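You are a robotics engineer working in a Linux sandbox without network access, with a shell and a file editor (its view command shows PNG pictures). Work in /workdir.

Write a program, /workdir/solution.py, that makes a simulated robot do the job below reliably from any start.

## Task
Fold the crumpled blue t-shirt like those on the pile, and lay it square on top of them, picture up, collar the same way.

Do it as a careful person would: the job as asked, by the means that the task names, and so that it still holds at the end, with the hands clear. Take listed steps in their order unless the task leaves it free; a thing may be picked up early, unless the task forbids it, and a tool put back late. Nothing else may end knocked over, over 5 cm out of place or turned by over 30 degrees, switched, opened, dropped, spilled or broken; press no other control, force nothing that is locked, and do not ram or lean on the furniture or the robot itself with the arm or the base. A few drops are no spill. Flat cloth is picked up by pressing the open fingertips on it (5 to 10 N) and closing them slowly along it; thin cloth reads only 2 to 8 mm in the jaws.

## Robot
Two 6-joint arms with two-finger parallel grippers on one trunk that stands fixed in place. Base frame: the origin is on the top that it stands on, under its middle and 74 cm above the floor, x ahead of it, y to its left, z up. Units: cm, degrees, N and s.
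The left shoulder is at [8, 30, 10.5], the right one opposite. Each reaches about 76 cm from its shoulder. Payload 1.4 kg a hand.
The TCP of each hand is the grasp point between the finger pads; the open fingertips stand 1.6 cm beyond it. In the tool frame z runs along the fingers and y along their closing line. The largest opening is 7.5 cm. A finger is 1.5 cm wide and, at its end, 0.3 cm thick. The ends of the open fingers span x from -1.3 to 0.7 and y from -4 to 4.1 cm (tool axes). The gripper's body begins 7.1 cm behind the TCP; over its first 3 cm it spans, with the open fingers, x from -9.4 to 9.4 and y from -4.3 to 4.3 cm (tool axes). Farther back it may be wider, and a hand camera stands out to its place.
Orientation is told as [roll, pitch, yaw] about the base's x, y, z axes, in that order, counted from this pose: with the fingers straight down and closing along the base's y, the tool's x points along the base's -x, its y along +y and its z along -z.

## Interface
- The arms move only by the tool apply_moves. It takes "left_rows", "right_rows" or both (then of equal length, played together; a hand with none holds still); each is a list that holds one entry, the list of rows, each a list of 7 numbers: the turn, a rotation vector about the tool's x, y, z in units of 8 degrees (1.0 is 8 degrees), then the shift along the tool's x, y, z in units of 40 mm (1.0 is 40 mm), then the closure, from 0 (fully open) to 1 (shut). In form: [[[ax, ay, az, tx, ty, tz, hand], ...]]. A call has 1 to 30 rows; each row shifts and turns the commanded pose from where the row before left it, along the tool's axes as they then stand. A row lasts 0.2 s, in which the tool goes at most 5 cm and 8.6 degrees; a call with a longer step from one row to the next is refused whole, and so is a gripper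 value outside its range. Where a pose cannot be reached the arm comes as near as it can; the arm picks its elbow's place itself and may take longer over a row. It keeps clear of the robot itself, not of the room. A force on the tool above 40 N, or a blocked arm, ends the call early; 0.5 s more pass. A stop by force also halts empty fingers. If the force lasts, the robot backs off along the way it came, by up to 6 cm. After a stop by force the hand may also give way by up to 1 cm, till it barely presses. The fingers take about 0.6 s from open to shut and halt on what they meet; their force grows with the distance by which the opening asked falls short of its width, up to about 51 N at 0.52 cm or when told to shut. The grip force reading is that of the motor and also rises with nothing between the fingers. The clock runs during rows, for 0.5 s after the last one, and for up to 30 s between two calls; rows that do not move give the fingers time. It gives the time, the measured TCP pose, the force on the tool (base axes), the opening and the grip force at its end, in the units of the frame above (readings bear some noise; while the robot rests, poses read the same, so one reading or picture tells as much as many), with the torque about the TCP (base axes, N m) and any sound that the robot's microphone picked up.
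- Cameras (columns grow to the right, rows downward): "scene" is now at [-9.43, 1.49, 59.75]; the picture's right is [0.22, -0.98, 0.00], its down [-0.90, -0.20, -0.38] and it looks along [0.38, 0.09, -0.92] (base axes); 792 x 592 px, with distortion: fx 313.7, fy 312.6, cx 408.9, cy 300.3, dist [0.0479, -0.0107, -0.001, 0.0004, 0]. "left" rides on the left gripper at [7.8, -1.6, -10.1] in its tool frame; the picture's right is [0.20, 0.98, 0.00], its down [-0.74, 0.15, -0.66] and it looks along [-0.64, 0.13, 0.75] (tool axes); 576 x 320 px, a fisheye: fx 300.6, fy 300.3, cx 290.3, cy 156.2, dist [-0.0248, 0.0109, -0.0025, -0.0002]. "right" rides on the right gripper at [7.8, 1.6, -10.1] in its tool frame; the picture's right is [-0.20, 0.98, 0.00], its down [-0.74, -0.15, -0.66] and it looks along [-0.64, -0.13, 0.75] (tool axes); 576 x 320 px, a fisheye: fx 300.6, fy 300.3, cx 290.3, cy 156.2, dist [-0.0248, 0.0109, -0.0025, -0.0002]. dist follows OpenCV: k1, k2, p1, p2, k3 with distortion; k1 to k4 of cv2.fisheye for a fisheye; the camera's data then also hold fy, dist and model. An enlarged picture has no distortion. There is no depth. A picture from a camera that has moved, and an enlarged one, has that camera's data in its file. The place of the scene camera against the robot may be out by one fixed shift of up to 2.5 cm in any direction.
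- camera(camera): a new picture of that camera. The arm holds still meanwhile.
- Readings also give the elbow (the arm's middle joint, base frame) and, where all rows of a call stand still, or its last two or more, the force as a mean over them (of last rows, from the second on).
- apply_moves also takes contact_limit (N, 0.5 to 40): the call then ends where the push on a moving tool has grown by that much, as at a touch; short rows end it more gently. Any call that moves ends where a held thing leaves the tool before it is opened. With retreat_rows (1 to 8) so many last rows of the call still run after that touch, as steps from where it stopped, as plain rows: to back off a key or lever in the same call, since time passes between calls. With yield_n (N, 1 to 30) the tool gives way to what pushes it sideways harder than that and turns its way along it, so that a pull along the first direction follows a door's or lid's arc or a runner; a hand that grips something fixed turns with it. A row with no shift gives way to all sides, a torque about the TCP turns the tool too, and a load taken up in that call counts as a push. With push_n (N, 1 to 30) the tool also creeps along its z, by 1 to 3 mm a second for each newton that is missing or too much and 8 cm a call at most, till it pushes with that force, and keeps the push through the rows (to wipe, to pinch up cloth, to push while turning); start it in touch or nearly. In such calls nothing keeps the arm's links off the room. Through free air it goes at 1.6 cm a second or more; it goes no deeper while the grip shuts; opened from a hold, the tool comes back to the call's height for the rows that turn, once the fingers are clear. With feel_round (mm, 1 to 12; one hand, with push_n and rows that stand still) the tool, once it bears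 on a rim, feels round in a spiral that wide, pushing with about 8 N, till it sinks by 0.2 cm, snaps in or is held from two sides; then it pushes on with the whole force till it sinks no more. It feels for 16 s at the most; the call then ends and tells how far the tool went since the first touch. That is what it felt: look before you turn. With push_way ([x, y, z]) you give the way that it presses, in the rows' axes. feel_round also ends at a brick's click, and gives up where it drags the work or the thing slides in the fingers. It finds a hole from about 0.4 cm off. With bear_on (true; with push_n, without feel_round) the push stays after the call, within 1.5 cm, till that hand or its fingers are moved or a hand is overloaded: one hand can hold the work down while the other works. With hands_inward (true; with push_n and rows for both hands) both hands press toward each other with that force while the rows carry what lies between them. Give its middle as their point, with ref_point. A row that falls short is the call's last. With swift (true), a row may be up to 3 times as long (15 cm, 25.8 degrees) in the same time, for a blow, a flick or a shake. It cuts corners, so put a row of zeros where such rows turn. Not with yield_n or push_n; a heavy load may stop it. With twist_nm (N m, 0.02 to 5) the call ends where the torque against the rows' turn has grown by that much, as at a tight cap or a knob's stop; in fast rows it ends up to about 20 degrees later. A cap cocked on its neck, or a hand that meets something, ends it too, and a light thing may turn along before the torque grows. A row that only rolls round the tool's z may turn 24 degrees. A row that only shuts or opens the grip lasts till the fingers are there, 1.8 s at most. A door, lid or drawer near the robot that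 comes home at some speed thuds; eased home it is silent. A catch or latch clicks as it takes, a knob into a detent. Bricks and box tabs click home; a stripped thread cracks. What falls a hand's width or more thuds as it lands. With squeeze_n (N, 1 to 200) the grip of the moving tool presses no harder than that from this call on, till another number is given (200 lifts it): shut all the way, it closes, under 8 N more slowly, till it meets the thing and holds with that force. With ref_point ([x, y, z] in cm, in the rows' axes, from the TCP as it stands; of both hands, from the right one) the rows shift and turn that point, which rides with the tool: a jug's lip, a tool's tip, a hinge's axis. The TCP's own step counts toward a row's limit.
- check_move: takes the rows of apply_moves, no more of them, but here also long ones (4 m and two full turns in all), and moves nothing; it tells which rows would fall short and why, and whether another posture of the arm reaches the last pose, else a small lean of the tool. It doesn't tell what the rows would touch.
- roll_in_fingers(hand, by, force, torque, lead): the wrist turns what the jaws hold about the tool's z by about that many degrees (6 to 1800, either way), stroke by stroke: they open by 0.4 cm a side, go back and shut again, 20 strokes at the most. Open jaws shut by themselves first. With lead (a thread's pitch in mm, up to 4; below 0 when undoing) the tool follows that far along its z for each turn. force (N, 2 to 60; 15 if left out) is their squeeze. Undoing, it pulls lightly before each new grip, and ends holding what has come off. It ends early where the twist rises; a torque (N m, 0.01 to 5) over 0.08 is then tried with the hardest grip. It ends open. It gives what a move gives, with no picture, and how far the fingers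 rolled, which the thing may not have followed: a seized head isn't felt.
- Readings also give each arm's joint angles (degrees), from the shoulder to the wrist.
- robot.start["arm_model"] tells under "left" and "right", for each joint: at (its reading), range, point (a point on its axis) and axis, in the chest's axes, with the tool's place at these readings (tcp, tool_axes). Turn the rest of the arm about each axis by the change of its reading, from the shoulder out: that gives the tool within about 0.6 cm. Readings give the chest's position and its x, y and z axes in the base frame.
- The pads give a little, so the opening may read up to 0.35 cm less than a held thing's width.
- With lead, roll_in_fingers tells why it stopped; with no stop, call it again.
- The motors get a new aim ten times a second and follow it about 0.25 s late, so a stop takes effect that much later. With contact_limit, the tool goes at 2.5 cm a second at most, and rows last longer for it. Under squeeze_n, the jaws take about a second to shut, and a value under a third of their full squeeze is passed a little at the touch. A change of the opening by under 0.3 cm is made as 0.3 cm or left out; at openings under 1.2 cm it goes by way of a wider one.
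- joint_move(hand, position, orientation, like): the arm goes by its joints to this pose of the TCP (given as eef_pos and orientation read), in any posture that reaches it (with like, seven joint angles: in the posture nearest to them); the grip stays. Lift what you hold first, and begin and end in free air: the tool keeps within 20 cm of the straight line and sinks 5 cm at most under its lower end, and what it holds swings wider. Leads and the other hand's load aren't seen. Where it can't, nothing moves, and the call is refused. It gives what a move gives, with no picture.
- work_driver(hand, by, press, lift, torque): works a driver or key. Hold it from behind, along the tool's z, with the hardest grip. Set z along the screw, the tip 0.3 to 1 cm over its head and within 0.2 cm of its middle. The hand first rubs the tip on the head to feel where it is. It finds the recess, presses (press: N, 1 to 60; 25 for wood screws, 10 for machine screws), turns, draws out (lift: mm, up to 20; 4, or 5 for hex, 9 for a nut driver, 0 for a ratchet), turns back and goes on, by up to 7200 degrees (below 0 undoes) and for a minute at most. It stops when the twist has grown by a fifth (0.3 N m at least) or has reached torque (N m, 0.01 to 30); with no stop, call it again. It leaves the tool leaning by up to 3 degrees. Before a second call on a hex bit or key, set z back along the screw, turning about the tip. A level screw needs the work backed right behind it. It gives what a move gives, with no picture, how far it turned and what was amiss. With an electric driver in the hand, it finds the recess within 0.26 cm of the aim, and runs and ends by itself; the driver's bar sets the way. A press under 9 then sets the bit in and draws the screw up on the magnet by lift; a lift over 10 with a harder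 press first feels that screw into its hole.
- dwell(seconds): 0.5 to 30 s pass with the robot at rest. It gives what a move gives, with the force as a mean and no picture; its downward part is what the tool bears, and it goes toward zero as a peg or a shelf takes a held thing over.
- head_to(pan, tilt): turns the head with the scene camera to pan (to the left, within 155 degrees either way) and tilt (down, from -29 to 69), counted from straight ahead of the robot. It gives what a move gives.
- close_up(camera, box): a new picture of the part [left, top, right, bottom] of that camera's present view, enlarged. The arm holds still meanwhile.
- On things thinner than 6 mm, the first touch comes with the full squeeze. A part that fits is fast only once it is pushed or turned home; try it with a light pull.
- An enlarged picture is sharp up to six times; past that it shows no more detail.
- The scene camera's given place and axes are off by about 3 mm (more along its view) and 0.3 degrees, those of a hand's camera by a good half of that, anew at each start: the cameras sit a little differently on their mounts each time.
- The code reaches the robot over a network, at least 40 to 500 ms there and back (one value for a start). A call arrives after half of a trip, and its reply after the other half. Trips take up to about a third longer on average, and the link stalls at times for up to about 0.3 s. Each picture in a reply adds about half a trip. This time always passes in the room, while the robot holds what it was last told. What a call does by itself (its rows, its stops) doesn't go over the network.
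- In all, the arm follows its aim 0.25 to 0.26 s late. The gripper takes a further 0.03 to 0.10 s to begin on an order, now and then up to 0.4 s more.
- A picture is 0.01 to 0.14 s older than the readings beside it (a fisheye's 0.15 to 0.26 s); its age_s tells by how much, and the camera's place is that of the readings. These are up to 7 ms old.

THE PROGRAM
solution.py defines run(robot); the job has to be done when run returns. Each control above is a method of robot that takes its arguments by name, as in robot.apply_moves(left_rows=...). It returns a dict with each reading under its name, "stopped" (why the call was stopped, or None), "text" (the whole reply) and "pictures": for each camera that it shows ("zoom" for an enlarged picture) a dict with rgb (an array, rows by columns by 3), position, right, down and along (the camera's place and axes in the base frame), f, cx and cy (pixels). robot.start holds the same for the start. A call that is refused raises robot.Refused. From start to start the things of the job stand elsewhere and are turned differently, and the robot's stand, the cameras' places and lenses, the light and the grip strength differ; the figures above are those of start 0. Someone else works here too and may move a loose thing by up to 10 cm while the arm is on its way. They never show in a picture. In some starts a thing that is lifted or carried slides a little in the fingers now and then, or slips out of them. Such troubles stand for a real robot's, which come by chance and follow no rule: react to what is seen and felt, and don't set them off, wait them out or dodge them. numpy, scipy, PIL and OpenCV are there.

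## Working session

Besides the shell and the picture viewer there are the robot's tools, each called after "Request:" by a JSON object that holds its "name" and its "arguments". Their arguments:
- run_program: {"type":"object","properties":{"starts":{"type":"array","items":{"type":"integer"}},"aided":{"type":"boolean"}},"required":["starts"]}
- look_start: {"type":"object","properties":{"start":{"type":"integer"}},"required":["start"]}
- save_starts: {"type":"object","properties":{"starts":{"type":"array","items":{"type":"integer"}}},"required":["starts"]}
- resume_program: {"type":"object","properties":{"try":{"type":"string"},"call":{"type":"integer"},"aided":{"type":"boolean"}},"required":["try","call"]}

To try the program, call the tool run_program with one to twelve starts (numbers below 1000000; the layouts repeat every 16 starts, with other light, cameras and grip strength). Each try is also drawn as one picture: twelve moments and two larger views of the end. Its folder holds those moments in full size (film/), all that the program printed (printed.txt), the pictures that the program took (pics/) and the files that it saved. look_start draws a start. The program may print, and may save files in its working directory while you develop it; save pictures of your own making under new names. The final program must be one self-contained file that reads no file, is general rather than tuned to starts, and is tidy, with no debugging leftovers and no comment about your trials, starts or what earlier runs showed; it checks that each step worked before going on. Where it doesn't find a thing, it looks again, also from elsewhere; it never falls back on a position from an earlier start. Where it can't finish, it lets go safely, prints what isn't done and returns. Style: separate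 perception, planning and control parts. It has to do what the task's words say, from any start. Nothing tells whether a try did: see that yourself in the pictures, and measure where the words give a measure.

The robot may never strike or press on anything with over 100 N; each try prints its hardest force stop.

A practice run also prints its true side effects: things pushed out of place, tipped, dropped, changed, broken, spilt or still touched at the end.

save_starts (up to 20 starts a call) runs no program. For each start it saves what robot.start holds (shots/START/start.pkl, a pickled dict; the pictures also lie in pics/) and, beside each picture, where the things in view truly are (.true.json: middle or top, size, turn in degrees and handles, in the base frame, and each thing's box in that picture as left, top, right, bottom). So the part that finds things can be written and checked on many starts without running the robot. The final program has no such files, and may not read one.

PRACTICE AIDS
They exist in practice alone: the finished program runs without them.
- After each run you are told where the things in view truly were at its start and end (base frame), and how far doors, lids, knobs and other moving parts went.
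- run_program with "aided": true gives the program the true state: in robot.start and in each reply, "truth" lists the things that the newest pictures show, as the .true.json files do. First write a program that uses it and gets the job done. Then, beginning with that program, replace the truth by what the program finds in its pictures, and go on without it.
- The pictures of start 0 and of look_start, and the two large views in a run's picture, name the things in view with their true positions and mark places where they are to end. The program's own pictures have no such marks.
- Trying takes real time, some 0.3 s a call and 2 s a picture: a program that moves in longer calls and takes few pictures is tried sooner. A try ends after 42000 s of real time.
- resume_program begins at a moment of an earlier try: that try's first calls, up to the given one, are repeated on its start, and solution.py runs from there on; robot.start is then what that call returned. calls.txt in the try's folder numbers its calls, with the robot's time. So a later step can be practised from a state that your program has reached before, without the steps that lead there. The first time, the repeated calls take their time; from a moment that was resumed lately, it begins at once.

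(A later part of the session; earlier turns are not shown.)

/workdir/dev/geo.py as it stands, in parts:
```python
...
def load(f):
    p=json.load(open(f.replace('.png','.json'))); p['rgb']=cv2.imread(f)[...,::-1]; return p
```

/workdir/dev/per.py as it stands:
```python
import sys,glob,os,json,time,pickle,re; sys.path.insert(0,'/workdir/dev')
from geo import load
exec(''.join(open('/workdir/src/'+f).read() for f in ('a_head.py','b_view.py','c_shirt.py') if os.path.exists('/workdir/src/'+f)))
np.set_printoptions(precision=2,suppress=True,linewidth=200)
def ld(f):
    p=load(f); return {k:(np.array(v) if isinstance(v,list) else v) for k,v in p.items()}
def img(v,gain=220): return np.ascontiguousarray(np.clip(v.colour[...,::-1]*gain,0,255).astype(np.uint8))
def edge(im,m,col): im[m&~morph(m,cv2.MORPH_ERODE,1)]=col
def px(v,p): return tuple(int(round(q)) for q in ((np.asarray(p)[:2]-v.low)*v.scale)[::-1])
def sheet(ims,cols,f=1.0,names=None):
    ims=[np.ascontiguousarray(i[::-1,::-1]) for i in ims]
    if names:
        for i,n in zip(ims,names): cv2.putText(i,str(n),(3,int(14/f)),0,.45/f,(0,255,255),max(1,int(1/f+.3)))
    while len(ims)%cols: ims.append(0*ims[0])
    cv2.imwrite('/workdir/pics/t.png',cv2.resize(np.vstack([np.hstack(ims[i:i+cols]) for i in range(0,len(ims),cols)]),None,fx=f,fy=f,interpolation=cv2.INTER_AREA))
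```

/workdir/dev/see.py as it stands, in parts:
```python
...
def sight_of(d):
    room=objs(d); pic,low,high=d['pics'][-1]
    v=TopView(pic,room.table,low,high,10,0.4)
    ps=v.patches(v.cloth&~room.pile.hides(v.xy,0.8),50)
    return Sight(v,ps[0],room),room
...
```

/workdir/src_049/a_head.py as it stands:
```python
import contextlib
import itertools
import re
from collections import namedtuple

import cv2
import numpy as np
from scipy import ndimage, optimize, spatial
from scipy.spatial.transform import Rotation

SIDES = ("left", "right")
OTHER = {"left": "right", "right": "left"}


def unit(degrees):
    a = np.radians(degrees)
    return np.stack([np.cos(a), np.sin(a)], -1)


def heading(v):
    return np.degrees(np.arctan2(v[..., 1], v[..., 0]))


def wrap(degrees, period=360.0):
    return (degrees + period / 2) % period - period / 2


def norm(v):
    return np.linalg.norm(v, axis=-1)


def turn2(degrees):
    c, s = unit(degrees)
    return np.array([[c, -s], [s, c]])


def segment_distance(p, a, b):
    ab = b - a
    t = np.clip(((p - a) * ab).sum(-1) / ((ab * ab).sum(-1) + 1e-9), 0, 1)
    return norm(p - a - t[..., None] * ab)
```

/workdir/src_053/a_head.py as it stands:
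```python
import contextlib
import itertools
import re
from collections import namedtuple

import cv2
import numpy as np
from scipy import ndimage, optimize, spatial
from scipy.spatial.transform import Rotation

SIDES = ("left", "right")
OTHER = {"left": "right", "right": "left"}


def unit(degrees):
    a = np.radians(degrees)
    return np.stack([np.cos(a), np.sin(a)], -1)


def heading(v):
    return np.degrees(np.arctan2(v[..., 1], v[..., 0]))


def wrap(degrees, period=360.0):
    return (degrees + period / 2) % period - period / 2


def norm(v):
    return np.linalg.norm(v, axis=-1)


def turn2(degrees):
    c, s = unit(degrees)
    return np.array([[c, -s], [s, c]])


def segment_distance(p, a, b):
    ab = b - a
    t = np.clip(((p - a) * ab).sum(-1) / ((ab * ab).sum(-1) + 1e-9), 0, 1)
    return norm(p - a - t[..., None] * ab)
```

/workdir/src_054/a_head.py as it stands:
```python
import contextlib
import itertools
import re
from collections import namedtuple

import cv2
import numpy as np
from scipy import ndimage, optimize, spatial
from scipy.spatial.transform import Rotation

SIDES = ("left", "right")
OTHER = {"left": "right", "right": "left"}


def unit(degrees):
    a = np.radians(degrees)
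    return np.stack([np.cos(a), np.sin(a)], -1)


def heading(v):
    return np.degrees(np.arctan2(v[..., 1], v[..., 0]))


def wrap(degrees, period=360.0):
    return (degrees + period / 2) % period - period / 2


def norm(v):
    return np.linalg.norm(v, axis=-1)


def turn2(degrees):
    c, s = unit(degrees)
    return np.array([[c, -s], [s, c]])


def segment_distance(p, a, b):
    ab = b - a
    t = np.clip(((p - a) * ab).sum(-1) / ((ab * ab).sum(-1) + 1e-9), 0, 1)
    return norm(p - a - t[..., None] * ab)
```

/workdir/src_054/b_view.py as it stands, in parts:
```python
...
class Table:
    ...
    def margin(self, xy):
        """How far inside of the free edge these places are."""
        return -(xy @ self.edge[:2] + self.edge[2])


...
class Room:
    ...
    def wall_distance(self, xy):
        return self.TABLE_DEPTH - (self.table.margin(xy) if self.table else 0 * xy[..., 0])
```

```bash
cd /workdir; cat src/d_motion.py src/e_control.py
```

```text
# ======================================================================
# Planning: arm motion
# ======================================================================

CLEARANCES = 1.4, 2.4, 3.6
SLACK = 14.0, 20.0, 20.0
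TIP = 1.6


def tool_axes(attitude):
    """Tool axes for (yaw, lean, tilt): the fingers lean toward the heading yaw, and tilt to its left."""
    (c, cl, ct), (s, sl, st) = (f(np.radians(np.moveaxis(attitude, -1, 0))) for f in (np.cos, np.sin))
    ahead, y, up = np.stack([c, s, 0 * c], -1), np.stack([-s * ct, c * ct, st], -1), np.stack([s * st, -c * st, ct], -1)
    cl, sl = cl[..., None], sl[..., None]
    return np.stack([-ahead * cl - up * sl, y, ahead * sl - up * cl], -1)


def shortfall(values, least):
    return np.maximum(0, least - values) ** 2


class ArmModel:
    """Closed-form kinematics of one arm, and balls that cover its links."""

    HAND = np.array([[0.3, 4.3, 1.6, 0.6], [0.3, -4.3, 1.6, 0.6], [-0.6, 6.5, -6.5, 1.1], [-0.6, -6.5, -6.5, 1.1],
                     [-8.7, 5.2, -6.2, 1.4], [-8.7, -5.2, -6.2, 1.4], [-4.2, 7.8, -11.7, 1.0], [-4.2, -7.8, -11.7, 1.0],
                     [-4.4, 0.0, -9.0, 3.8], [-5.0, 0.0, -18.5, 5.6], [8.5, 2.2, -11.5, 1.7], [3.8, 0.7, -13.0, 1.2]])
    RADII = np.r_[HAND[:, 3], 4.3, 3.5, 4.0, 5.0, 6.0]
    ELBOW = 15
    MAST = (([-0.4, 0.0, 0.0], [-1.6, 0.0, 3.2], 6.0), ([1.6, 0.0, 7.0], [-19.0, 0.0, 56.5], 1.8))

    def __init__(self, start, side):
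        model = start["arm_model"][side]
        chest = np.array(start["chest position"])
        point = np.array(model["point"]) + chest
        tcp, axes = np.array(model["tcp"]) + chest, np.array(model["tool_axes"]).T
        self.base = point[0, :2]
        self.shoulder = np.array([norm(point[1, :2] - self.base), point[1, 2]])
        self.upper, self.fore = norm(point[3] - point[1]), norm(point[4] - point[3])
        wrist = point[6] + axes[:, 2] * ((point[5] - point[6]) @ axes[:, 2])
        self.wrist, self.neck = axes.T @ (wrist - tcp), norm(wrist - point[4])
        fore = point[4] - point[3]
        at = model["at"]
        self.crank = np.degrees(np.arctan2(fore[2], norm(fore[:2]))) + at[1] + at[3]
        self.limits = np.array(model["range"])[[1, 3, 4, 5, 6]]
        self.hand = np.vstack([self.HAND[:, :3] * [1, -np.sign(self.base[1]), 1], self.wrist])

    def solve(self, pose):
        """Returns the margins to the joints' limits (degrees) and the balls' centres."""
        p, axes = pose[..., :3], tool_axes(pose[..., 3:6])
        hand = p[..., None, :] + np.einsum("...ij,kj->...ki", axes, self.hand - [0, 0, TIP])
        flat = hand[..., -1, :2] - self.base
        r = norm(flat) + 1e-9
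        out = np.concatenate([flat / r[..., None], 0 * r[..., None]], -1)
        up = np.array([0.0, 0.0, 1.0])
        across = np.cross(up, out)
        z = axes[..., 2]
        pitch = np.arctan2((z * out).sum(-1), -z[..., 2])
        sway = np.degrees(np.arcsin(np.clip((z * across).sum(-1), -1, 1)))
        axis5 = out * np.cos(pitch)[..., None] + up * np.sin(pitch)[..., None]
        roll = np.degrees(np.arctan2((axes[..., 1] * axis5).sum(-1), -(axes[..., 0] * axis5).sum(-1)))
        dr = r - self.neck * np.sin(pitch) - self.shoulder[0]
        dz = hand[..., -1, 2] + self.neck * np.cos(pitch) - self.shoulder[1]
        d = np.hypot(dr, dz)
        rise = np.arctan2(dz, dr) + np.arccos(
            np.clip((d * d + self.upper ** 2 - self.fore ** 2) / (2 * d * self.upper), -1, 1))
        er, ez = self.upper * np.cos(rise), self.upper * np.sin(rise)
        q2 = 90 - np.degrees(rise)
        q3 = self.crank - q2 - np.degrees(np.arctan2(dz - ez, dr - er))
        q = np.stack([q2, q3, 180 - np.degrees(pitch) - q2 - q3, 90 + sway, roll], -1)
        reach = np.stack([8 * (self.upper + self.fore - d), 2 * (r - 4), 62 - np.abs(sway)], -1)
        margins = np.concatenate([q - self.limits[:, 0], self.limits[:, 1] - q, reach], -1)

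        def place(a, b):
            return np.r_[self.base, 0] + out * (a + self.shoulder[0])[..., None] + up * (b + self.shoulder[1])[..., None]

        joint4, elbow = place(dr, dz), place(er, ez)
        links = [joint4, (2 * joint4 + elbow) / 3, (joint4 + 2 * elbow) / 3, elbow, place(er / 2, ez / 2)]
        return margins, np.concatenate([hand[..., :-1, :], np.stack(links, -2)], -2)

    def trouble(self, margins, balls, room, clearance):
        """Zero for a pose that is well within reach and clear of the mast, the room and the arm itself."""
        hand, radii = balls[..., :len(self.HAND), :], self.HAND[:, 3]
        foot, up = np.r_[self.base, 0.0], np.array([0.0, 0.0, 1.0])
        gaps = [segment_distance(balls, np.array(a), np.array(b)) - r - self.RADII for a, b, r in self.MAST]
        gaps += [segment_distance(hand, f, f + 8 * up) - 4.2 - radii for f in (foot, foot * [1, -1, 1])]
        gaps += [segment_distance(hand, foot + self.shoulder[1] * up, balls[..., self.ELBOW, None, :]) - 6.0 - radii,
                 hand[..., 2:, 2] - room.floor(hand[..., 2:, :2]) - radii[2:] + 0.7,
                 room.wall_distance(balls[..., :2]) - self.RADII]
        return shortfall(margins / 3, 1.5).sum(-1) + shortfall(np.concatenate(gaps, -1), clearance).sum(-1)


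class MotionPlanner:
    """Turns way points into rows. A pose is the fingertips' x, y, z, and yaw, lean, tilt and grip; the attitude gives way."""

    SPACING = np.array([3.0, 3.0, 3.0, 12.0, 12.0, 12.0, 1.0])

    def __init__(self, start, room):
        self.models, self.room = {side: ArmModel(start, side) for side in SIDES}, room

    def azimuth(self, side, xy):
        return float(heading(np.asarray(xy[:2]) - self.models[side].base))

    def parked(self, side):
        """The place, height and attitude at which a hand hides little of the table. The left one turns outward, unless the wall is near."""
        base = self.models[side].base
        yaw = 14 if side == "left" and self.room.wall_distance(base + [19.5, 0]) > 18 else 0
        return base + 19.5 * unit(yaw), 20.5, (yaw, 20, 0)

    def sag(self, side, xy):
        """How far below a top the fingertips must be asked to be, so that the soft arm presses them lightly on it at xy."""
        return -0.55 - 0.013 * norm(xy - self.models[side].base)

    def trouble(self, poses, clearance=CLEARANCES[0]):
        """The trouble of poses of one hand or of both, given by side."""
        solved = {side: self.models[side].solve(pose) for side, pose in poses.items()}
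        total = sum(self.models[side].trouble(*solved[side], self.room, clearance) for side in poses)
        if len(poses) == 2:
            left, right = (solved[side][1] for side in SIDES)
            square = (left ** 2).sum(-1)[..., :, None] + (right ** 2).sum(-1)[..., None, :] - 2 * left @ right.swapaxes(-1, -2)
            gaps = np.sqrt(np.maximum(square, 0)) - ArmModel.RADII[:, None] - ArmModel.RADII
            total = total + shortfall(gaps, clearance + 1.2).sum((-1, -2))
        return total

    def knots(self, poses, ways):
        """Both hands' wished poses at close steps, as an array of step, side and pose."""
        count = len(next(iter(ways.values())))
        table = [[poses[side] for side in SIDES]]
        for k in range(count):
            table.append([[old if side not in ways or ways[side][k][i] is None else ways[side][k][i] for i, old in enumerate(pose)]
                          for side, pose in zip(SIDES, table[-1])])
        table = np.array(table, float)
        counts = np.ceil(norm(np.diff(table, axis=0) / self.SPACING).max(1) + 1e-6).astype(int)
        return np.concatenate([table[:1]] + [np.linspace(a, b, n + 1)[1:] for a, b, n in zip(table, table[1:], counts)])

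    def relax(self, wished, moving, clearance, slack=SLACK):
        """Bends the attitudes of the moving hands as little as will avoid trouble. Returns the poses and their cost."""
        low = wished[1:, moving, 2] - self.room.floor(wished[1:, moving, :2]) < 2.9
        weight = np.ones(low.shape + (3,)) / np.square(slack)
        weight[..., 2] *= 1 + 60 * low
        weight[-1] *= 6
        probes = np.vstack([np.zeros(3 * len(moving)), 0.05 * np.eye(3 * len(moving))]).reshape(-1, 1, len(moving), 3)

        def cost(flat):
            bend = flat.reshape(weight.shape)
            poses = np.repeat(wished[None, 1:], len(probes), 0)
            poses[:, :, moving, 3:6] += bend + probes
            trouble = 60 * self.trouble({side: poses[:, :, k] for k, side in enumerate(SIDES)}, clearance)
            jerk = np.diff(bend, axis=0, prepend=0)
            slope = (trouble[1:] - trouble[0]).T.reshape(bend.shape) / 0.05 + 2 * weight * bend - 0.04 * np.diff(jerk, axis=0, append=0)
            return trouble[0].sum() + (weight * bend ** 2).sum() + 0.02 * (jerk ** 2).sum(), slope.ravel()

        outward = np.radians(heading(wished[1:, moving, :2] - [self.models[SIDES[k]].base for k in moving]) - wished[1:, moving, 3])
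        guesses = [0 * weight, np.stack([0 * outward, 45 * np.cos(outward), 45 * np.sin(outward)], -1) - wished[1:, moving, 3:6] * [0, 1, 1]]
        best = None
        for guess in guesses:
            if best is None or best.fun > 8 * len(wished):
                result = optimize.minimize(cost, guess.ravel(), jac=True, method="L-BFGS-B", options={"maxiter": 120, "ftol": 1e-5})
                best = result if best is None or result.fun < best.fun else best
        poses = wished.copy()
        poses[1:, moving, 3:6] += best.x.reshape(weight.shape)
        return poses, best.fun

    def settle(self, poses, goals, clearance):
        """The poses nearest to these goals that are free of trouble."""
        wished = self.knots(poses, {side: [point] for side, point in goals.items()})[-1]
        settled = self.relax(np.array([wished] * 4), [k for k, side in enumerate(SIDES) if side in goals], clearance, (7, 20, 20))[0][-1]
        return {side: settled[k] for k, side in enumerate(SIDES) if side in goals}

    def plan(self, poses, ways, speed, clearance, slack=SLACK):
        """One pose per row for each hand that has way points (in which None keeps a value)."""
        moving = [k for k, side in enumerate(SIDES) if side in ways]
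        path, _ = self.relax(self.knots(poses, ways), moving, clearance, slack)
        axes = tool_axes(path[..., 3:6])
        turns = np.degrees(np.arccos(np.clip(((axes[1:] * axes[:-1]).sum((-1, -2)) - 1) / 2, -1, 1)))
        steps = np.abs(np.diff(path, axis=0))
        clock = np.r_[0, np.cumsum(np.max([norm(steps[..., :3]) / (0.2 * speed), turns / 7.8, steps[..., 6] / 0.3], (0, 2)) + 1e-6)]
        count = int(np.ceil(clock[-1]))
        pace = np.r_[0.3, 0.7, np.ones(count - 2), 0.7, 0.3] if count > 2 else np.ones(count)
        times = np.cumsum(pace) / pace.sum() * clock[-1]
        return {SIDES[k]: np.stack([np.interp(times, clock, column) for column in path[:, k].T], 1) for k in moving}
# ======================================================================
# Control: arms and camera
# ======================================================================

OPENING = 7.5


def goal(xy=(None, None), z=None, attitude=(None, None, None), width=None):
    return xy[0], xy[1], z, *attitude, None if width is None else 1 - width / OPENING


class Setback(Exception):
    """A step did not work as planned."""


class Hands:
    """Moves the arms along planned paths and keeps track of their commanded poses."""

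    SCOOP, RAKE = 7.0, 2.2
    SCOOP_PRESS = {"left": 0.9, "right": 0.45}
    UNCLAMP_PATHS = {"left": ((0.7, 0, 1.5), (1.6, 0, 3), (3.2, 0.1, 3), (4.5, 0.6, 3), (6.5, 1.0, 3)),
                     "right": ((0, 0.2, 1.5), (0, 0.5, 3), (0.5, 0.7, 3.5), (3.5, 0.8, 3.5), (5.5, 1.5, 3.5))}

    def __init__(self, robot, planner):
        self.robot, self.planner, self.reading, self.pose = robot, planner, robot.start, {}
        self.astray = True
        for side in SIDES:
            self.adopt_reading(side, 1 - self.width(side) / OPENING)

    def position(self, side):
        return self.reading[side + "_eef_pos"] + self.rotation(side).apply([0, 0, -TIP])

    def lag(self, side):
        return self.pose[side][:3] - self.position(side)

    def rotation(self, side):
        return Rotation.from_euler("xyz", self.reading[side + "_orientation"], degrees=True)

    def width(self, side):
        return self.reading[side + "_gripper_width"]

    def holds(self, side):
        return 0.08 < self.width(side) < 2.5 and self.pose[side][6] > 0.95

    def confirm(self, sides=SIDES):
        for side in sides:
            if not self.holds(side):
                raise Setback(f"the {side} hand holds nothing")

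    def adopt_reading(self, side, grip):
        yaw, tilt, lean = self.rotation(side).as_euler("ZXY", degrees=True)
        azimuth = self.planner.azimuth(side, self.position(side))
        self.pose[side] = np.r_[self.position(side), azimuth + wrap(yaw - azimuth), -lean, tilt, np.clip(grip, 0, 1)]

    def rows(self, side, path):
        """The rows that lead from the commanded pose through these poses."""
        poses = np.vstack([self.pose[side], path])
        axes = tool_axes(poses[:, 3:6])
        back = axes[:-1].swapaxes(1, 2)
        turns = Rotation.from_matrix(back @ axes[1:]).as_rotvec(degrees=True) / 8
        shifts = np.einsum("kij,kj->ki", back, np.diff(poses[:, :3] - TIP * axes[:, :, 2], axis=0)) / 4
        return [np.column_stack([turns, shifts, np.clip(poses[1:, 6], 0, 1)]).tolist()]

    def play(self, paths):
        """Runs one pose per row, and goes on after a row that fell only a little short."""
        done, count = 0, len(next(iter(paths.values())))
        while done < count:
            part = {side: path[done:done + 30] for side, path in paths.items()}
            try:
                self.reading = self.robot.apply_moves(**{side + "_rows": self.rows(side, path) for side, path in part.items()})
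            except self.robot.Refused as refusal:
                raise Setback(f"a move was refused: {refusal}")
            short = np.array(re.findall(r"row (\d+): [^;]*; short by ([\d.]+) cm and ([\d.]+) deg", self.reading["text"]), float).reshape(-1, 3)
            done += int(short[:, 0].min(initial=min(30, count - done)))
            self.pose.update({side: np.array(path[done - 1]) for side, path in paths.items()})
            trace(self)  # DEV
            self.astray = self.astray or len(short) > 0 or bool(self.reading["stopped"])
            if self.reading["stopped"] or (short[:, 1:] > [1.5, 9.0]).any():
                for side in paths:
                    lost = f"({side} hand): the held thing left" in self.reading["text"]
                    self.adopt_reading(side, min(self.pose[side][6], 0.9 if lost else 1.0))
                raise Setback(self.reading["stopped"] or "a pose was out of reach")

    def reachable(self, paths):
        count = len(next(iter(paths.values())))
        picks = np.linspace(0, count - 1, min(count, 30)).round().astype(int)
        reply = self.robot.check_move(**{side + "_rows": self.rows(side, path[picks]) for side, path in paths.items()})
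        if "fall short" in reply["text"]: log("   CHECK", reply["text"])  # DEV
        return "fall short" not in reply["text"]

    def move(self, ways, speed=22.0, rest=0, slack=SLACK, clearances=CLEARANCES):
        """Plans a move through the way points, with more clearance where the robot would refuse it, and runs it."""
        for clearance in clearances:
            paths = self.planner.plan(self.pose, ways, speed, clearance, slack)
            audit(self, paths)  # DEV
            if self.reachable(paths):
                break
        self.play({side: np.vstack([path] + [path[-1:]] * rest) for side, path in paths.items()})

    @staticmethod
    @contextlib.contextmanager
    def slips_allowed():
        """Goes on after a call that ended because cloth slid out of the closing fingers."""
        try:
            yield
        except Setback as setback:
            if "left the tool" not in str(setback):
                raise

    def pinch(self, grasps, width, thinnest):
        """Presses the open fingertips on the cloth at side -> (xy, attitude) and closes them along it. Returns the places held.

        A hand that catches less than its thinnest hold tries again: harder, wider and a little nearer to the other hand."""
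        places, middle, sides = {}, np.mean([xy for xy, _ in grasps.values()], 0), list(grasps)
        for effort in range(3):
            for side in sides:
                xy = grasps[side][0]
                places[side] = xy + 0.7 * effort * (middle - xy) / max(norm(middle - xy), 20.0)
            goals = {side: goal(places[side], self.pressing_level(side, places[side]) - 0.4 * effort, grasps[side][1], min(width + 0.8 * effort, 7.2))
                     for side in sides}
            with self.slips_allowed():
                if effort:
                    self.unpinch(sides, width)
                self.press_and_close(goals, 3.4 if effort else 9.5)
                sides = [side for side in sides if not self.holds(side) or (effort < 2 and self.width(side) < thinnest.get(side, 0))]
            if not sides:
                return places
        raise Setback("the fingers caught no cloth")

    def unpinch(self, sides, width):
        """Opens the fingers along the cloth, which smooths it again."""
        self.play({side: np.array([[*self.pose[side][:2], self.pose[side][2] + 0.2 + 0.05 * k, *self.pose[side][3:6], 1 - k / 4 * width / OPENING]
                                   for k in range(1, 5)]) for side in sides})

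    def pressing_level(self, side, xy):
        return self.planner.room.floor(xy) + self.planner.sag(side, xy)

    def press_and_close(self, goals, height):
        for clearance in CLEARANCES:
            pressed = self.planner.settle(self.pose, goals, clearance)
            self.move({side: [pose + [0, 0, rise, 0, 0, 0, 0] for rise in (height, 3.4)] for side, pose in pressed.items()})
            turning = int(max(norm(pose[3:6] - self.pose[side][3:6]) for side, pose in pressed.items()) / 6)
            paths = {side: np.tile(pose, (10, 1)) for side, pose in pressed.items()}
            for side, path in paths.items():
                path[:, :2] += 0.6 * np.clip(self.lag(side)[:2], -0.8, 0.8)
                path[:, 2] += 1.6, 0.7, 0.2, 0.1, 0, -0.1, 0, -0.1, 0, 0.1
                path[3:9, 6], path[9, 6] = np.linspace(path[0, 6], 1, 6), 1
                paths[side] = np.vstack([np.linspace(self.pose[side], path[0], turning + 2)[1:-1], path])
            if self.reachable(paths):
                break
        self.play(paths)

    @staticmethod
    def on_lower_tip(tip, attitude, width):
        """The pose at which the lower fingertip of a slanted hand is at this place."""
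        closing = tool_axes(np.asarray(attitude, float))[:, 1]
        return np.r_[tip + closing * np.sign(closing[2]) * width / 2, attitude, 1 - width / OPENING]

    def clamp(self, bites):
        """Scoops up an edge with the lower finger of each slanted hand, as given by side -> (xy, attitude, run-up).

        The fingers first feel the table, so that they can slide on it with only a light push."""
        levels = {side: self.pressing_level(side, bite[0]) for side, bite in bites.items()}

        def pose(side, attitude, behind, rise):
            xy, wished, _ = bites[side]
            return self.on_lower_tip(raised(xy - behind * unit(wished[0] - 90), levels[side] + rise), attitude, min(self.SCOOP, self.RAKE * behind))

        def slide(steps):
            self.play({side: np.array([pose(side, self.pose[side][3:6], *step) for step in steps[side]]) for side in SIDES})

        self.move({side: [pose(side, attitude, run_up, rise) for rise in (9.5, 3.0)] for side, (_, attitude, run_up) in bites.items()},
                  clearances=CLEARANCES[1:])
        slide({side: [(bite[2], rise) for rise in (2.2, 1.2, 0.4, 0.0)] for side, bite in bites.items()})
        for side in SIDES:
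            levels[side] += np.clip(-self.lag(side)[2] - self.SCOOP_PRESS[side], -0.3, 1.5)
        with self.slips_allowed():
            slide({side: [(behind, 0.0) for behind in (*np.linspace(bite[2], 3.2, 7), 2.6, 2.0, 1.4, 0.9, 0.6)] + [(0.35, 0.05), (0.15, 0.1)]
                   for side, bite in bites.items()})
        slide(dict.fromkeys(SIDES, [(0.0, 0.2), (0.0, 0.25)]))

    def unclamp(self):
        """Opens the slanted hands as far as their holds swell, and draws the lower fingers out from under the cloth."""
        ways = {}
        for side, pose in self.pose.items():
            wider = np.clip(5 * self.width(side) / self.UNCLAMP_PATHS[side][-1][2], 1, 1.8)
            ways[side] = [tuple(self.on_lower_tip(pose[:3] + raised(behind * unit(pose[3] + 90), rise), pose[3:6], wider * width))
                          for behind, rise, width in self.UNCLAMP_PATHS[side]]
        self.move(ways, speed=5)

    def stroke(self, ways):
        """Sets the fingertips down, draws them along with a light push, and lifts them from where they have got to.

        An arm that stays too high is asked lower."""
        self.move({side: way[:1] for side, way in ways.items()}, speed=16)
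        self.move({side: way[1:2] for side, way in ways.items()}, speed=10)
        deeper = {side: [0, 0, np.clip(-self.lag(side)[2] - 1.0, 0, 1.3), 0, 0, 0, 0] for side in ways}
        self.move({side: [tuple(np.subtract(point, deeper[side])) for point in way[1:]] for side, way in ways.items()}, speed=4)
        self.move({side: [goal(self.position(side), z) for z in (self.position(side)[2], way[0][2] + 1)] for side, way in ways.items()}, speed=12)

    def span(self):
        return norm(self.position("left") - self.position("right"))

    def stretch(self, most):
        """Moves the hands apart in steps till the cloth between them is taut, or they are so far apart."""
        while True:
            span = self.pose["left"][:3] - self.pose["right"][:3]
            step, before = min(3.0, most - norm(span)), self.span()
            if step < 1.5:
                return
            shift = np.r_[span / norm(span) * step / 4, np.zeros(4)]
            self.play({"left": self.pose["left"] + [shift, 2 * shift], "right": self.pose["right"] - [shift, 2 * shift]})
            after = self.span()
            if norm(span) + step - after > 3.0 and after - before < 0.6 * step:
                self.play({"left": self.pose["left"] - [shift], "right": self.pose["right"] + [shift]})
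                return

    def lower(self, sides):
        """Brings what the hands hold down to the table, well inside of its edge."""
        room, ways = self.planner.room, {}
        for side in sides:
            xy = self.pose[side][:2] - max(0, 12 - room.table.margin(self.pose[side][:2])) * room.table.edge[:2]
            ways[side] = [goal(xy, min(self.pose[side][2], room.floor(xy) + 6))]
        with contextlib.suppress(Setback):
            self.move(ways, speed=14)

    def release(self, sides=SIDES, width=3.5, away=(0.0, 0.0)):
        """Opens the hands while they rise a little and draw away by this shift."""
        ways = {side: [(*self.pose[side][:3] + share * np.r_[away, 0.4], *self.pose[side][3:6], min(self.pose[side][6], 1 - opening / OPENING))
                       for share, opening in ((0.1, width / 2), (0.6, width), (1.0, width))] for side in sides}
        if any(away):
            self.move(ways, speed=4)
        else:
            self.play({side: np.array(way) for side, way in ways.items()})

    def park(self, sides=SIDES):
        """Takes the open hands up and out of the camera's view. After a cut-off move, their commanded poses are set anew."""
        self.move({side: [goal(z=max(self.pose[side][2], self.planner.room.floor(self.pose[side][:2]) + 9.5), width=4.0),
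                          goal(*self.planner.parked(side))] for side in sides})
        if self.astray:
            for side in sides:
                axes = tool_axes(self.pose[side][3:6])
                self.reading = self.robot.joint_move(hand=side, position=(self.pose[side][:3] - TIP * axes[:, 2]).tolist(),
                                                     orientation=Rotation.from_matrix(axes * [-1, 1, -1]).as_euler("xyz", degrees=True).tolist())
                trace(self)  # DEV
            self.astray = len(sides) < len(SIDES)


class Eye:
    """Takes enlarged pictures with the head's camera and corrects the camera's place."""

    def __init__(self, robot):
        self.robot, self.shift, self.wide = robot, np.zeros(3), None

    def aim(self, pan, tilt):
        self.robot.head_to(pan=pan, tilt=tilt)
        self.wide = self.robot.camera(camera="scene")["pictures"]["scene"]

    def shoot(self, low, high):
        """A picture of the part of the table between these corners."""
        corners = raised(np.array(list(itertools.product(*zip(low, high)))), 0.0)
        pixels = project({key: np.asarray(value) for key, value in self.wide.items()}, corners - self.shift)
        limit = np.array(self.wide["rgb"].shape[1::-1]) - 1
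        box = np.r_[np.clip(pixels.min(0) - 8, 0, limit - 40), np.clip(pixels.max(0) + 8, 40, limit)]
        picture = self.robot.close_up(camera="scene", box=[int(v) for v in box])["pictures"]["zoom"]
        picture = {key: np.asarray(value) for key, value in picture.items()}
        return dict(picture, position=picture["position"] + self.shift)

    def calibrate(self):
        shift = camera_shift(self.shoot((-2, -30), (14, 30)))
        if shift is not None:
            self.shift = self.shift + shift
        return shift is not None
```

```bash
cd /workdir; cat dev/devtools.py dev/see.py dev/sq.sh; cat /tmp/hd.py; ls dev runs | tail -150 | tr '\n' ' '
```

```text
import time, json, pickle
np.set_printoptions(precision=1, suppress=True, linewidth=220)
T0 = time.time()
def log(*a):
    with open("log.txt", "a") as f: print(*a, file=f)
def truth(h):
    t = h.reading.get('truth')
    if t:
        t = t['things'] if isinstance(t, dict) else t
        x = [x for x in t if x['name'] == 'blue t-shirt']
        if x: h.sh = x[0]
    return getattr(h, 'sh', None)
def trace(h):
    import traceback
    a = h.reading
    names = [f.name for f in traceback.extract_stack()[:-2] if f.filename.endswith('solution.py')][-2:]
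    L = f"[{'>'.join(names)}] t={a['t']} w={time.time()-T0:.0f} " + (f"STOP {a['stopped']} " if a['stopped'] else "")
    for k in SIDES:
        L += f"| {k[0]} {h.position(k)} e{h.position(k) - h.pose[k][:3]} a{h.pose[k][3:6].round().astype(int)} F{a[k + '_force'][2]} w{a[k + '_gripper_width']} "
    x = truth(h)
    t_ = h.reading.get('truth')
    if t_ and P.get("piles"): L += " PILE " + str([(q['centre'], q['yaw']) for q in (t_['things'] if isinstance(t_, dict) else t_) if q['name'].startswith('folded')])
    if x: L += f"\n      H{x['own_corners'][:2]} S{x['own_corners'][2:]} N{x['neck']} open {x['lies_open']} top {x['top_z']} C{x['corners']}".replace(", ", ",")
    log(L)
    extra = [l for l in a["text"].split("\n") if not l.startswith(("t:", "left_", "right_", "chest", "head pan", "left joints allow", "right joints allow"))]
    if any(extra): log("   TEXT", extra, a.get("left_joint angles"), a.get("right_joint angles"))
    with open("states.txt", "a") as f: print(repr(str(a["t"])), ":", {k: h.pose[k].round(4).tolist() for k in SIDES}, ",", file=f)
def audit(h, paths):
    n = len(next(iter(paths.values())))
    tr = h.planner.trouble({k: paths.get(k, np.tile(h.pose[k], (n, 1))) for k in SIDES})
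    if tr.max() > 0.6: log(f"   audit trouble {tr.max():.1f} at row {tr.argmax()} of {n}")
def restore(job):
    h = job.hands; st = globals().get("STATES", {})
    ts = [t for t in st if float(t) <= h.reading.get("t", 0) + 1e-6]
    if ts:
        t = max(ts, key=float)
        for k in SIDES:
            h.pose[k] = np.array(st[t][k])
            if globals().get("OLD_TCP"): h.pose[k][:3] += TIP * tool_axes(h.pose[k][3:6])[:, 2]
        log("state restored", t)
    if "OLD_PILE" in globals():
        old = Pile.__new__(Pile); old.__dict__.update({k: np.array(v) if isinstance(v, list) else v for k, v in OLD_PILE.items()})
        real = find_pile
        globals()["find_pile"] = lambda view, known=None: real(view, known or old) or old
        init = Table.__init__
        def patched(self, picture): init(self, picture); self.edge = np.array(OLD_EDGE)
        Table.__init__ = patched
    shoot = job.eye.shoot
    def spy(low, high):
        job.last = getattr(job, 'last', [])[-1:] + [(shoot(low, high), low, high)]; return job.last[-1][0]
    job.eye.shoot = spy
COUNT = [0]
class Done(Exception): pass
run0 = run
def run(robot):
    try: run0(robot)
    except Done: pass
def keep(job, sight):
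    job.sight = sight; COUNT[0] += 1
    pickle.dump(dict(pics=job.last, white=job.room.table.white, edge=job.room.table.edge, pile=vars(job.room.pile), truth=truth(job.hands), t=job.hands.reading['t'], ends=getattr(job, 'ends', None)), open(f"look{COUNT[0]:02d}.pkl", "wb"))
def mark(job, label, grasps, sight=None):
    log("==", COUNT[0], label, {k: (np.asarray(g[0]), np.asarray(g[1])) for k, g in grasps.items()}, "t", job.hands.reading['t'])
    with open("marks.txt", "a") as f: print(json.dumps([COUNT[0], label, {k: [*map(float, g[0]), *map(float, g[1])] for k, g in grasps.items()}]), file=f)
    if label in P.get("stop", ()): raise Done()
def enough(job): return job.hands.reading['t'] - job.hands.robot.start.get('t', 0) > LIMIT

def snap(job):
    if P.get("snap", 1):
        xy = (job.hands.pose["left"][:2] + job.hands.pose["right"][:2]) / 2
        job.hands.robot.camera(camera="scene")
P = dict(snap=0, inspect=0)

def inspect(job):
    h, pile = job.hands, job.room.pile
    u, v = pile.axes.T
    t = truth(h)
    if t: log("RESULT corners", ((np.array(t["corners"])[:, :2] - pile.centre) @ pile.axes).tolist(), "top", t["top_z"], t)
    job.eye.shoot(pile.centre - 15, pile.centre + 15)
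    if not P.get("inspect", 1): return
    try:
        h.move({"right": [goal(pile.centre - 19 * u - 4 * v, 9, (pile.up - 90, 35, 0), 7.5)]}); h.robot.camera(camera="right")
        h.move({"right": [goal(pile.centre - 22 * v - 6 * u, 12, (pile.up - 30, 25, 0))]}); h.robot.camera(camera="right")
        h.park(["right"])
        h.move({"left": [goal(pile.centre + 19 * v - 2 * u, 10, (pile.up - 175, 25, 0), 7.5)]}); h.robot.camera(camera="left")
        h.park(["left"])
    except Setback as e: log("inspect", e)
# see.py cols scale  run_glob[:looks] ...   montage of looks with marks
exec(open('/workdir/dev/per.py').read())
def log(*a): pass
LOW,HIGH=np.array([2.,-38]),np.array([66.,46])
def objs(d):
    room=Room(); t=Table.__new__(Table); t.white,t.edge=d['white'],d['edge']; room.table=t
    p=Pile.__new__(Pile); p.__dict__.update(d['pile']); room.pile=p; return room
def sight_of(d):
    room=objs(d); pic,low,high=d['pics'][-1]
    v=TopView(pic,room.table,low,high,10,0.4)
    ps=v.patches(v.cloth&~room.pile.hides(v.xy,0.8),50)
    return Sight(v,ps[0],room),room
def marks(run):
    m={}
    if os.path.exists(run+'/marks.txt'):
        for l in open(run+'/marks.txt'):
            k,label,g=json.loads(l); m.setdefault(k,[]).append((label,g))
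    return m
def tile(f,scale=5):
    d=pickle.load(open(f,'rb')); run=os.path.dirname(f); k=int(f[-6:-4]); s,room=sight_of(d)
    v=TopView(d['pics'][0][0],room.table,LOW,HIGH,scale,0.4); im=img(v)
    z=TopView(d['pics'][-1][0],room.table,LOW,HIGH,scale,0.4); lo,hi=d['pics'][-1][1:]
    m=((v.xy>lo)&(v.xy<hi)).all(-1); im[m]=img(z)[m]
    im=np.ascontiguousarray((255*(im/255.)**0.7).astype(np.uint8))
    for p,st,fr in zip(s.outline.points[::2],s.outline.stitch[::2],s.free[::2]):
        if st>0.03: cv2.circle(im,px(v,p),1,(0,255,255),-1)
    t=d.get('truth')
    if t:
        for i,c in enumerate(t['own_corners']): cv2.circle(im,px(v,c),3,(0,0,255) if i<2 else (0,160,0),-1)
        cv2.circle(im,px(v,t['neck']),3,(255,255,255),-1)
    lab=''
    for label,g in marks(run).get(k,[]):
        lab+=' '+label
        for side,(x,y,yaw,*_) in g.items():
            col=(255,0,255) if side=='left' else (0,140,255); c=np.array([x,y]); u=unit(yaw+90)*1.8
            cv2.line(im,px(v,c-u),px(v,c+u),col,2); cv2.line(im,px(v,c),px(v,c+unit(yaw)*1.5),col,1)
    return im,f"{run.split('/')[-1].replace('_start','s')} #{k}{lab} t{d['t']:.0f}"
if __name__=='__main__':
    files=[]
    for a in sys.argv[3:]:
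        pat,_,ks=a.partition(':')
        for run in sorted(glob.glob('/workdir/runs/'+pat),key=lambda r:[int(x) for x in re.findall(r'\d+',r)]):
            fs=sorted(glob.glob(run+'/look*.pkl'))
            if ks: fs=[fs[int(k)-(int(k)>0)] for k in ks.split(',') if len(fs)>=abs(int(k))]
            files+=fs
    ts=[tile(f,float(sys.argv[2])) for f in files]
    sheet([t[0] for t in ts],int(sys.argv[1]),1.0,[t[1] for t in ts])
#!/bin/bash
# sq.sh glob : step sequences and checks
cd /workdir
for r in runs/$1; do echo $r $(cat $r/marks.txt 2>/dev/null | python3 -c "
import sys,json
print(' '.join(f'{json.loads(l)[0]}:{json.loads(l)[1]}' for l in sys.stdin))"); grep -h -E "SETBACK|   packet|   strip|   fault|== .* (review|loose)" $r/log.txt | sed "s/np.float64//g; s/<[^>]*>//g; s/array//g; s/{'print.*'overhang/over/; s/{'stripes.*'size/size/; s/loose {.*}/loose/" | sed -E 's/([0-9]\.[0-9]{2})[0-9]+/\1/g' | cut -c1-170; done
import sys; sys.path.insert(0,'/workdir/dev')
import re
def rd(f): return open('/workdir/src/'+f).read()
def wr(f,s): open('/workdir/src/'+f,'w').write(s)
def sub(f,a,b):
    s=rd(f); assert s.count(a)==1,(f,a,s.count(a)); wr(f,s.replace(a,b))
def between(f,a,b,new):
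    s=rd(f); i=s.index(a); j=s.index(b,i) if b else len(s); wr(f,s[:i]+new+s[j:])

030_start3 030_start4 030_start5 030_start8 030_start9 031_start4 032_start4 033_start4 034_start4 035_start0 035_start1 035_start11 035_start12 035_start15 035_start2 035_start3 035_start4 035_start5 035_start7 035_start8 035_start9 036_start5 037_start5 038_start5 039_start16 039_start17 039_start18 039_start19 039_start20 039_start22 039_start23 039_start24 039_start25 039_start26 039_start28 039_start30 040_start32 040_start33 040_start34 040_start35 040_start36 040_start37 040_start39 040_start40 040_start41 040_start42 040_start43 040_start44 041_start48 041_start49 041_start50 041_start51 041_start52 041_start53 041_start54 041_start56 041_start57 041_start58 041_start59 041_start61 042_start58 043_start48 044_start48 045_start48 046_start64 046_start65 046_start66 046_start67 046_start68 046_start69 046_start72 046_start73 046_start74 046_start76 046_start78 046_start79 047_start77 047_start93 049_start109 049_start125 049_start141 049_start157 049_start173 049_start189 049_start205 049_start221 049_start237 049_start253 049_start269 049_start285 050_start109 050_start125 050_start141 050_start157 050_start173 050_start189 050_start205 050_start221 050_start237 050_start253 050_start269 050_start285 051_start109 051_start125 051_start141 051_start157 051_start173 051_start189 051_start205 051_start221 051_start237 051_start253 051_start269 051_start285 052_start109 052_start125 052_start141 052_start157 052_start173 052_start189 052_start205 052_start221 052_start237 052_start253 052_start269 052_start285 053_start80 053_start81 053_start82 053_start83 053_start84 053_start85 053_start86 053_start87 053_start88 053_start89 053_start90 053_start91 054_start100 054_start104 054_start105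 054_start112 054_start45 054_start92 054_start94 054_start95 054_start96 054_start97 054_start98 054_start99 
```

```bash
cd /workdir; cat dev/per.py | head -40; cat dev/pl.py; head -20 runs/054_start104/log.txt | cut -c1-250; ls runs/054_start104 runs/054_start104/pics | head -60
```

```text
import sys,glob,os,json,time,pickle,re; sys.path.insert(0,'/workdir/dev')
from geo import load
exec(''.join(open('/workdir/src/'+f).read() for f in ('a_head.py','b_view.py','c_shirt.py') if os.path.exists('/workdir/src/'+f)))
np.set_printoptions(precision=2,suppress=True,linewidth=200)
def ld(f):
    p=load(f); return {k:(np.array(v) if isinstance(v,list) else v) for k,v in p.items()}
def img(v,gain=220): return np.ascontiguousarray(np.clip(v.colour[...,::-1]*gain,0,255).astype(np.uint8))
def edge(im,m,col): im[m&~morph(m,cv2.MORPH_ERODE,1)]=col
def px(v,p): return tuple(int(round(q)) for q in ((np.asarray(p)[:2]-v.low)*v.scale)[::-1])
def sheet(ims,cols,f=1.0,names=None):
    ims=[np.ascontiguousarray(i[::-1,::-1]) for i in ims]
    if names:
        for i,n in zip(ims,names): cv2.putText(i,str(n),(3,int(14/f)),0,.45/f,(0,255,255),max(1,int(1/f+.3)))
    while len(ims)%cols: ims.append(0*ims[0])
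    cv2.imwrite('/workdir/pics/t.png',cv2.resize(np.vstack([np.hstack(ims[i:i+cols]) for i in range(0,len(ims),cols)]),None,fx=f,fy=f,interpolation=cv2.INTER_AREA))
import sys,pickle,time
exec(''.join(open('/workdir/src/'+f).read() for f in ('a_head.py','b_view.py','c_shirt.py','d_motion.py','d_steps.py','e_control.py')))
np.set_printoptions(precision=1,suppress=True,linewidth=200)
def setup(n,run=None):
    import glob
    d=pickle.load(open(run or sorted(glob.glob(f'/workdir/runs/*_start{n}/look01.pkl'))[0],'rb'))
    room=Room(); t=Table.__new__(Table); t.white,t.edge=d['white'],d['edge']; room.table=t
    p=Pile.__new__(Pile); p.__dict__.update(d['pile']); room.pile=p
    m=MotionPlanner(pickle.load(open(f'/workdir/shots/{n}/start.pkl','rb')),room); return m,CreasePlanner(m)
def show(m,poses,ways,every=4):
    p=m.plan(poses,ways,18,1.4); n=len(next(iter(p.values()))); full={k:p.get(k,np.tile(poses[k],(n,1))) for k in SIDES}; tr=m.trouble(full)
    for i in list(range(0,n-1,every))+[n-1]: print('  ',i,full['left'][i][:6],full['right'][i][:6],f'{tr[i]:.1f}')
    print('max trouble',tr.max().round(1)); return {k:full[k][-1] for k in SIDES}
[park>move] t=3.1 w=2 | l [25.3 34.7 20.5] e[0.3 0.  0. ] a[14 20  0] F0.6 w4.0 | r [ 25.8 -29.9  20.7] e[0.3 0.1 0.2] a[ 0 20  0] F2.5 w4.0  PILE [([53.3, 32.3, 3.1], 46.0), ([54.0, 32.8, 1.0], 44.0)]
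      H[[31.2,4.1,0.1],[33.6,4.9,0.1]] S[[34.2,11.9,0.1],[37.5,0.1,0.7]] N[28.2,10.8,1.0] open 0.23 top 6.8 C[[30.3,18.2,0.2],[23.9,-1.8,2.7],[33.2,-6.2,1.2],[41.3,12.9,1.2]]
[do>survey] t=4.0 w=3 | l [25.3 34.7 20.5] e[0.3 0.  0. ] a[14 20  0] F0.5 w4.0 | r [ 25.8 -29.9  20.7] e[0.3 0.1 0.2] a[ 0 20  0] F0.2 w4.0  PILE [([53.3, 32.3, 3.1], 46.0), ([54.0, 32.8, 1.0], 44.0)]
      H[[31.2,4.1,0.1],[33.6,4.9,0.1]] S[[34.2,11.9,0.1],[37.5,0.1,0.7]] N[28.2,10.8,1.0] open 0.23 top 6.8 C[[30.3,18.2,0.2],[23.9,-1.8,2.7],[33.2,-6.2,1.2],[41.3,12.9,1.2]]
[do>survey] t=4.8 w=3 | l [25.3 34.7 20.5] e[0.3 0.  0. ] a[14 20  0] F1.0 w4.0 | r [ 25.8 -29.9  20.7] e[0.3 0.1 0.2] a[ 0 20  0] F1.8 w4.0  PILE [([53.3, 32.3, 3.1], 46.0), ([54.0, 32.8, 1.0], 44.0)]
      H[[31.2,4.1,0.1],[33.6,4.9,0.1]] S[[34.2,11.9,0.1],[37.5,0.1,0.7]] N[28.2,10.8,1.0] open 0.23 top 6.8 C[[30.3,18.2,0.2],[23.9,-1.8,2.7],[33.2,-6.2,1.2],[41.3,12.9,1.2]]
   pile [53.8 32.2] 135.90405357612482 4.2 0.3829872353662846
   handy 0.006767659151805332 25.924069558520426
SETBACK no edge of the shirt is in reach of the right hand
[let_go>release] t=10.1 w=13 | l [24.9 34.7 20.7] e[-0.   0.  -0.2] a[14 20  0] F-2.3 w4.0 | r [ 25.5 -29.9  20.6] e[-0.   0.1 -0.3] a[ 0 20  0] F-1.5 w4.0  PILE [([53.3, 32.3, 3.1], 46.0), ([54.0, 32.8, 1.0], 44.0)]
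      H[[31.2,4.1,0.1],[33.6,4.9,0.1]] S[[34.2,11.9,0.1],[37.5,0.1,0.7]] N[28.2,10.8,1.0] open 0.23 top 6.8 C[[30.3,18.2,0.2],[23.9,-1.8,2.7],[33.2,-6.2,1.2],[41.3,12.9,1.2]]
[park>move] t=11.2 w=13 | l [25.  34.7 20.6] e[0.  0.  0.1] a[14 20  0] F0.8 w4.0 | r [ 25.5 -29.9  20.6] e[-0.   0.1  0.1] a[ 0 20  0] F1.9 w4.0  PILE [([53.3, 32.3, 3.1], 46.0), ([54.0, 32.8, 1.0], 44.0)]
      H[[31.2,4.1,0.1],[33.6,4.9,0.1]] S[[34.2,11.9,0.1],[37.5,0.1,0.7]] N[28.2,10.8,1.0] open 0.23 top 6.8 C[[30.3,18.2,0.2],[23.9,-1.8,2.7],[33.2,-6.2,1.2],[41.3,12.9,1.2]]
SETBACK no edge of the shirt is in reach of the right hand
[let_go>release] t=13.4 w=17 | l [24.9 34.7 20.7] e[ 0.   0.  -0.2] a[14 20  0] F-1.7 w4.0 | r [ 25.4 -29.9  20.7] e[-0.1  0.1 -0.2] a[ 0 20  0] F-1.6 w4.0  PILE [([53.3, 32.3, 3.1], 46.0), ([54.0, 32.8, 1.0], 44.0)]
      H[[31.2,4.1,0.1],[33.6,4.9,0.1]] S[[34.2,11.9,0.1],[37.5,0.1,0.7]] N[28.2,10.8,1.0] open 0.23 top 6.8 C[[30.3,18.2,0.2],[23.9,-1.8,2.7],[33.2,-6.2,1.2],[41.3,12.9,1.2]]
[park>move] t=14.5 w=18 | l [24.9 34.8 20.6] e[0.  0.  0.1] a[14 20  0] F1.3 w4.0 | r [ 25.5 -29.9  20.7] e[-0.   0.1  0.2] a[ 0 20  0] F1.7 w4.0  PILE [([53.3, 32.3, 3.1], 46.0), ([54.0, 32.8, 1.0], 44.0)]
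      H[[31.2,4.1,0.1],[33.6,4.9,0.1]] S[[34.2,11.9,0.1],[37.5,0.1,0.7]] N[28.2,10.8,1.0] open 0.23 top 6.8 C[[30.3,18.2,0.2],[23.9,-1.8,2.7],[33.2,-6.2,1.2],[41.3,12.9,1.2]]
SETBACK no edge of the shirt is in reach of the right hand
[let_go>release] t=16.8 w=21 | l [24.9 34.8 20.7] e[-0.   0.  -0.2] a[14 20  0] F-1.0 w4.0 | r [ 25.5 -29.9  20.7] e[-0.   0.1 -0.2] a[ 0 20  0] F-1.4 w4.0  PILE [([53.3, 32.3, 3.1], 46.0), ([54.0, 32.8, 1.0], 44.0)]
runs/054_start104:
calls.txt
film
film.png
log.txt
look01.pkl
look02.pkl
look03.pkl
look04.pkl
look05.pkl
look06.pkl
look07.pkl
look08.pkl
pics
printed.txt
solution.py
states.txt

runs/054_start104/pics:
000_left.json
000_left.png
000_right.json
000_right.png
000_scene.json
000_scene.png
007_scene.json
007_scene.png
008_zoom.json
008_zoom.png
009_zoom.json
009_zoom.png
010_zoom.json
010_zoom.png
011_zoom.json
011_zoom.png
015_zoom.json
015_zoom.png
017_zoom.json
017_zoom.png
021_zoom.json
021_zoom.png
022_zoom.json
022_zoom.png
027_zoom.json
027_zoom.png
028_zoom.json
028_zoom.png
032_zoom.json
032_zoom.png
033_zoom.json
033_zoom.png
038_zoom.json
038_zoom.png
039_zoom.json
039_zoom.png
044_zoom.json
044_zoom.png
045_zoom.json
045_zoom.png
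049_zoom.json
```

```bash
cd /workdir; cat > /tmp/t4.py <<'E'
import sys
sys.argv=['x']
src=open('/workdir/dev/see.py').read().split("if __name__")[0]
exec(src)
d=pickle.load(open('/workdir/runs/054_start104/look01.pkl','rb'))
print(d['edge'], d['white'], d['pile'])
s,room=sight_of(d)
print(s.free.mean(), room.table.margin(s.outline.points).min(), s.centre, room.wall_distance(s.centre))
d=pickle.load(open('/workdir/runs/054_start105/look01.pkl','rb'))
print(d['edge'], d['white'])
E
python3 /tmp/t4.py
```

```text
[  0.71  -0.71 -35.05] [195.   176.45 162.87] {'up': np.float64(135.60424799508758), 'axes': array([[ 0.7 , -0.71],
       [ 0.71,  0.7 ]]), 'misfit': np.float64(0.3885143727891605), 'height': np.float64(4.2), 'print_centre': array([57.2 , 28.23]), 'centre': array([53.8 , 32.18]), 'shadow': array([[ -0.45,  -0.89,  42.84],
       [ -1.  ,   0.  ,  42.8 ],
       [ -0.36,   0.93, -23.8 ],
       [ -0.71,   0.71,   4.67],
       [  0.  ,   1.  , -46.8 ],
       [  0.66,   0.76, -72.84],
       [ -0.71,  -0.7 ,  53.66],
       [ -0.71,  -0.71,  53.46],
       [  0.71,  -0.71, -27.58],
       [ -0.  ,  -1.  ,  20.  ],
       [ -0.83,   0.55,  15.98],
       [ -0.94,   0.35,  28.14],
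       [  1.  ,  -0.  , -70.4 ],
       [  0.71,   0.71, -74.25],
       [  0.82,  -0.57, -39.33],
       [  0.34,  -0.94,  -0.75],
       [  0.83,   0.55, -77.21],
       [  0.89,   0.45, -77.9 ],
       [  0.75,   0.66, -75.24],
       [  0.74,   0.67, -75.04],
       [  0.76,  -0.65, -32.58],
       [  0.77,  -0.64, -33.49],
       [  0.6 ,  -0.8 , -19.04],
       [  0.55,  -0.83, -15.64]])}
0.0 -34.45595967893822 [73.92  1.72] 91.00293396337055
[  0.71  -0.71 -34.95] [233.95 199.76 166.09]
```

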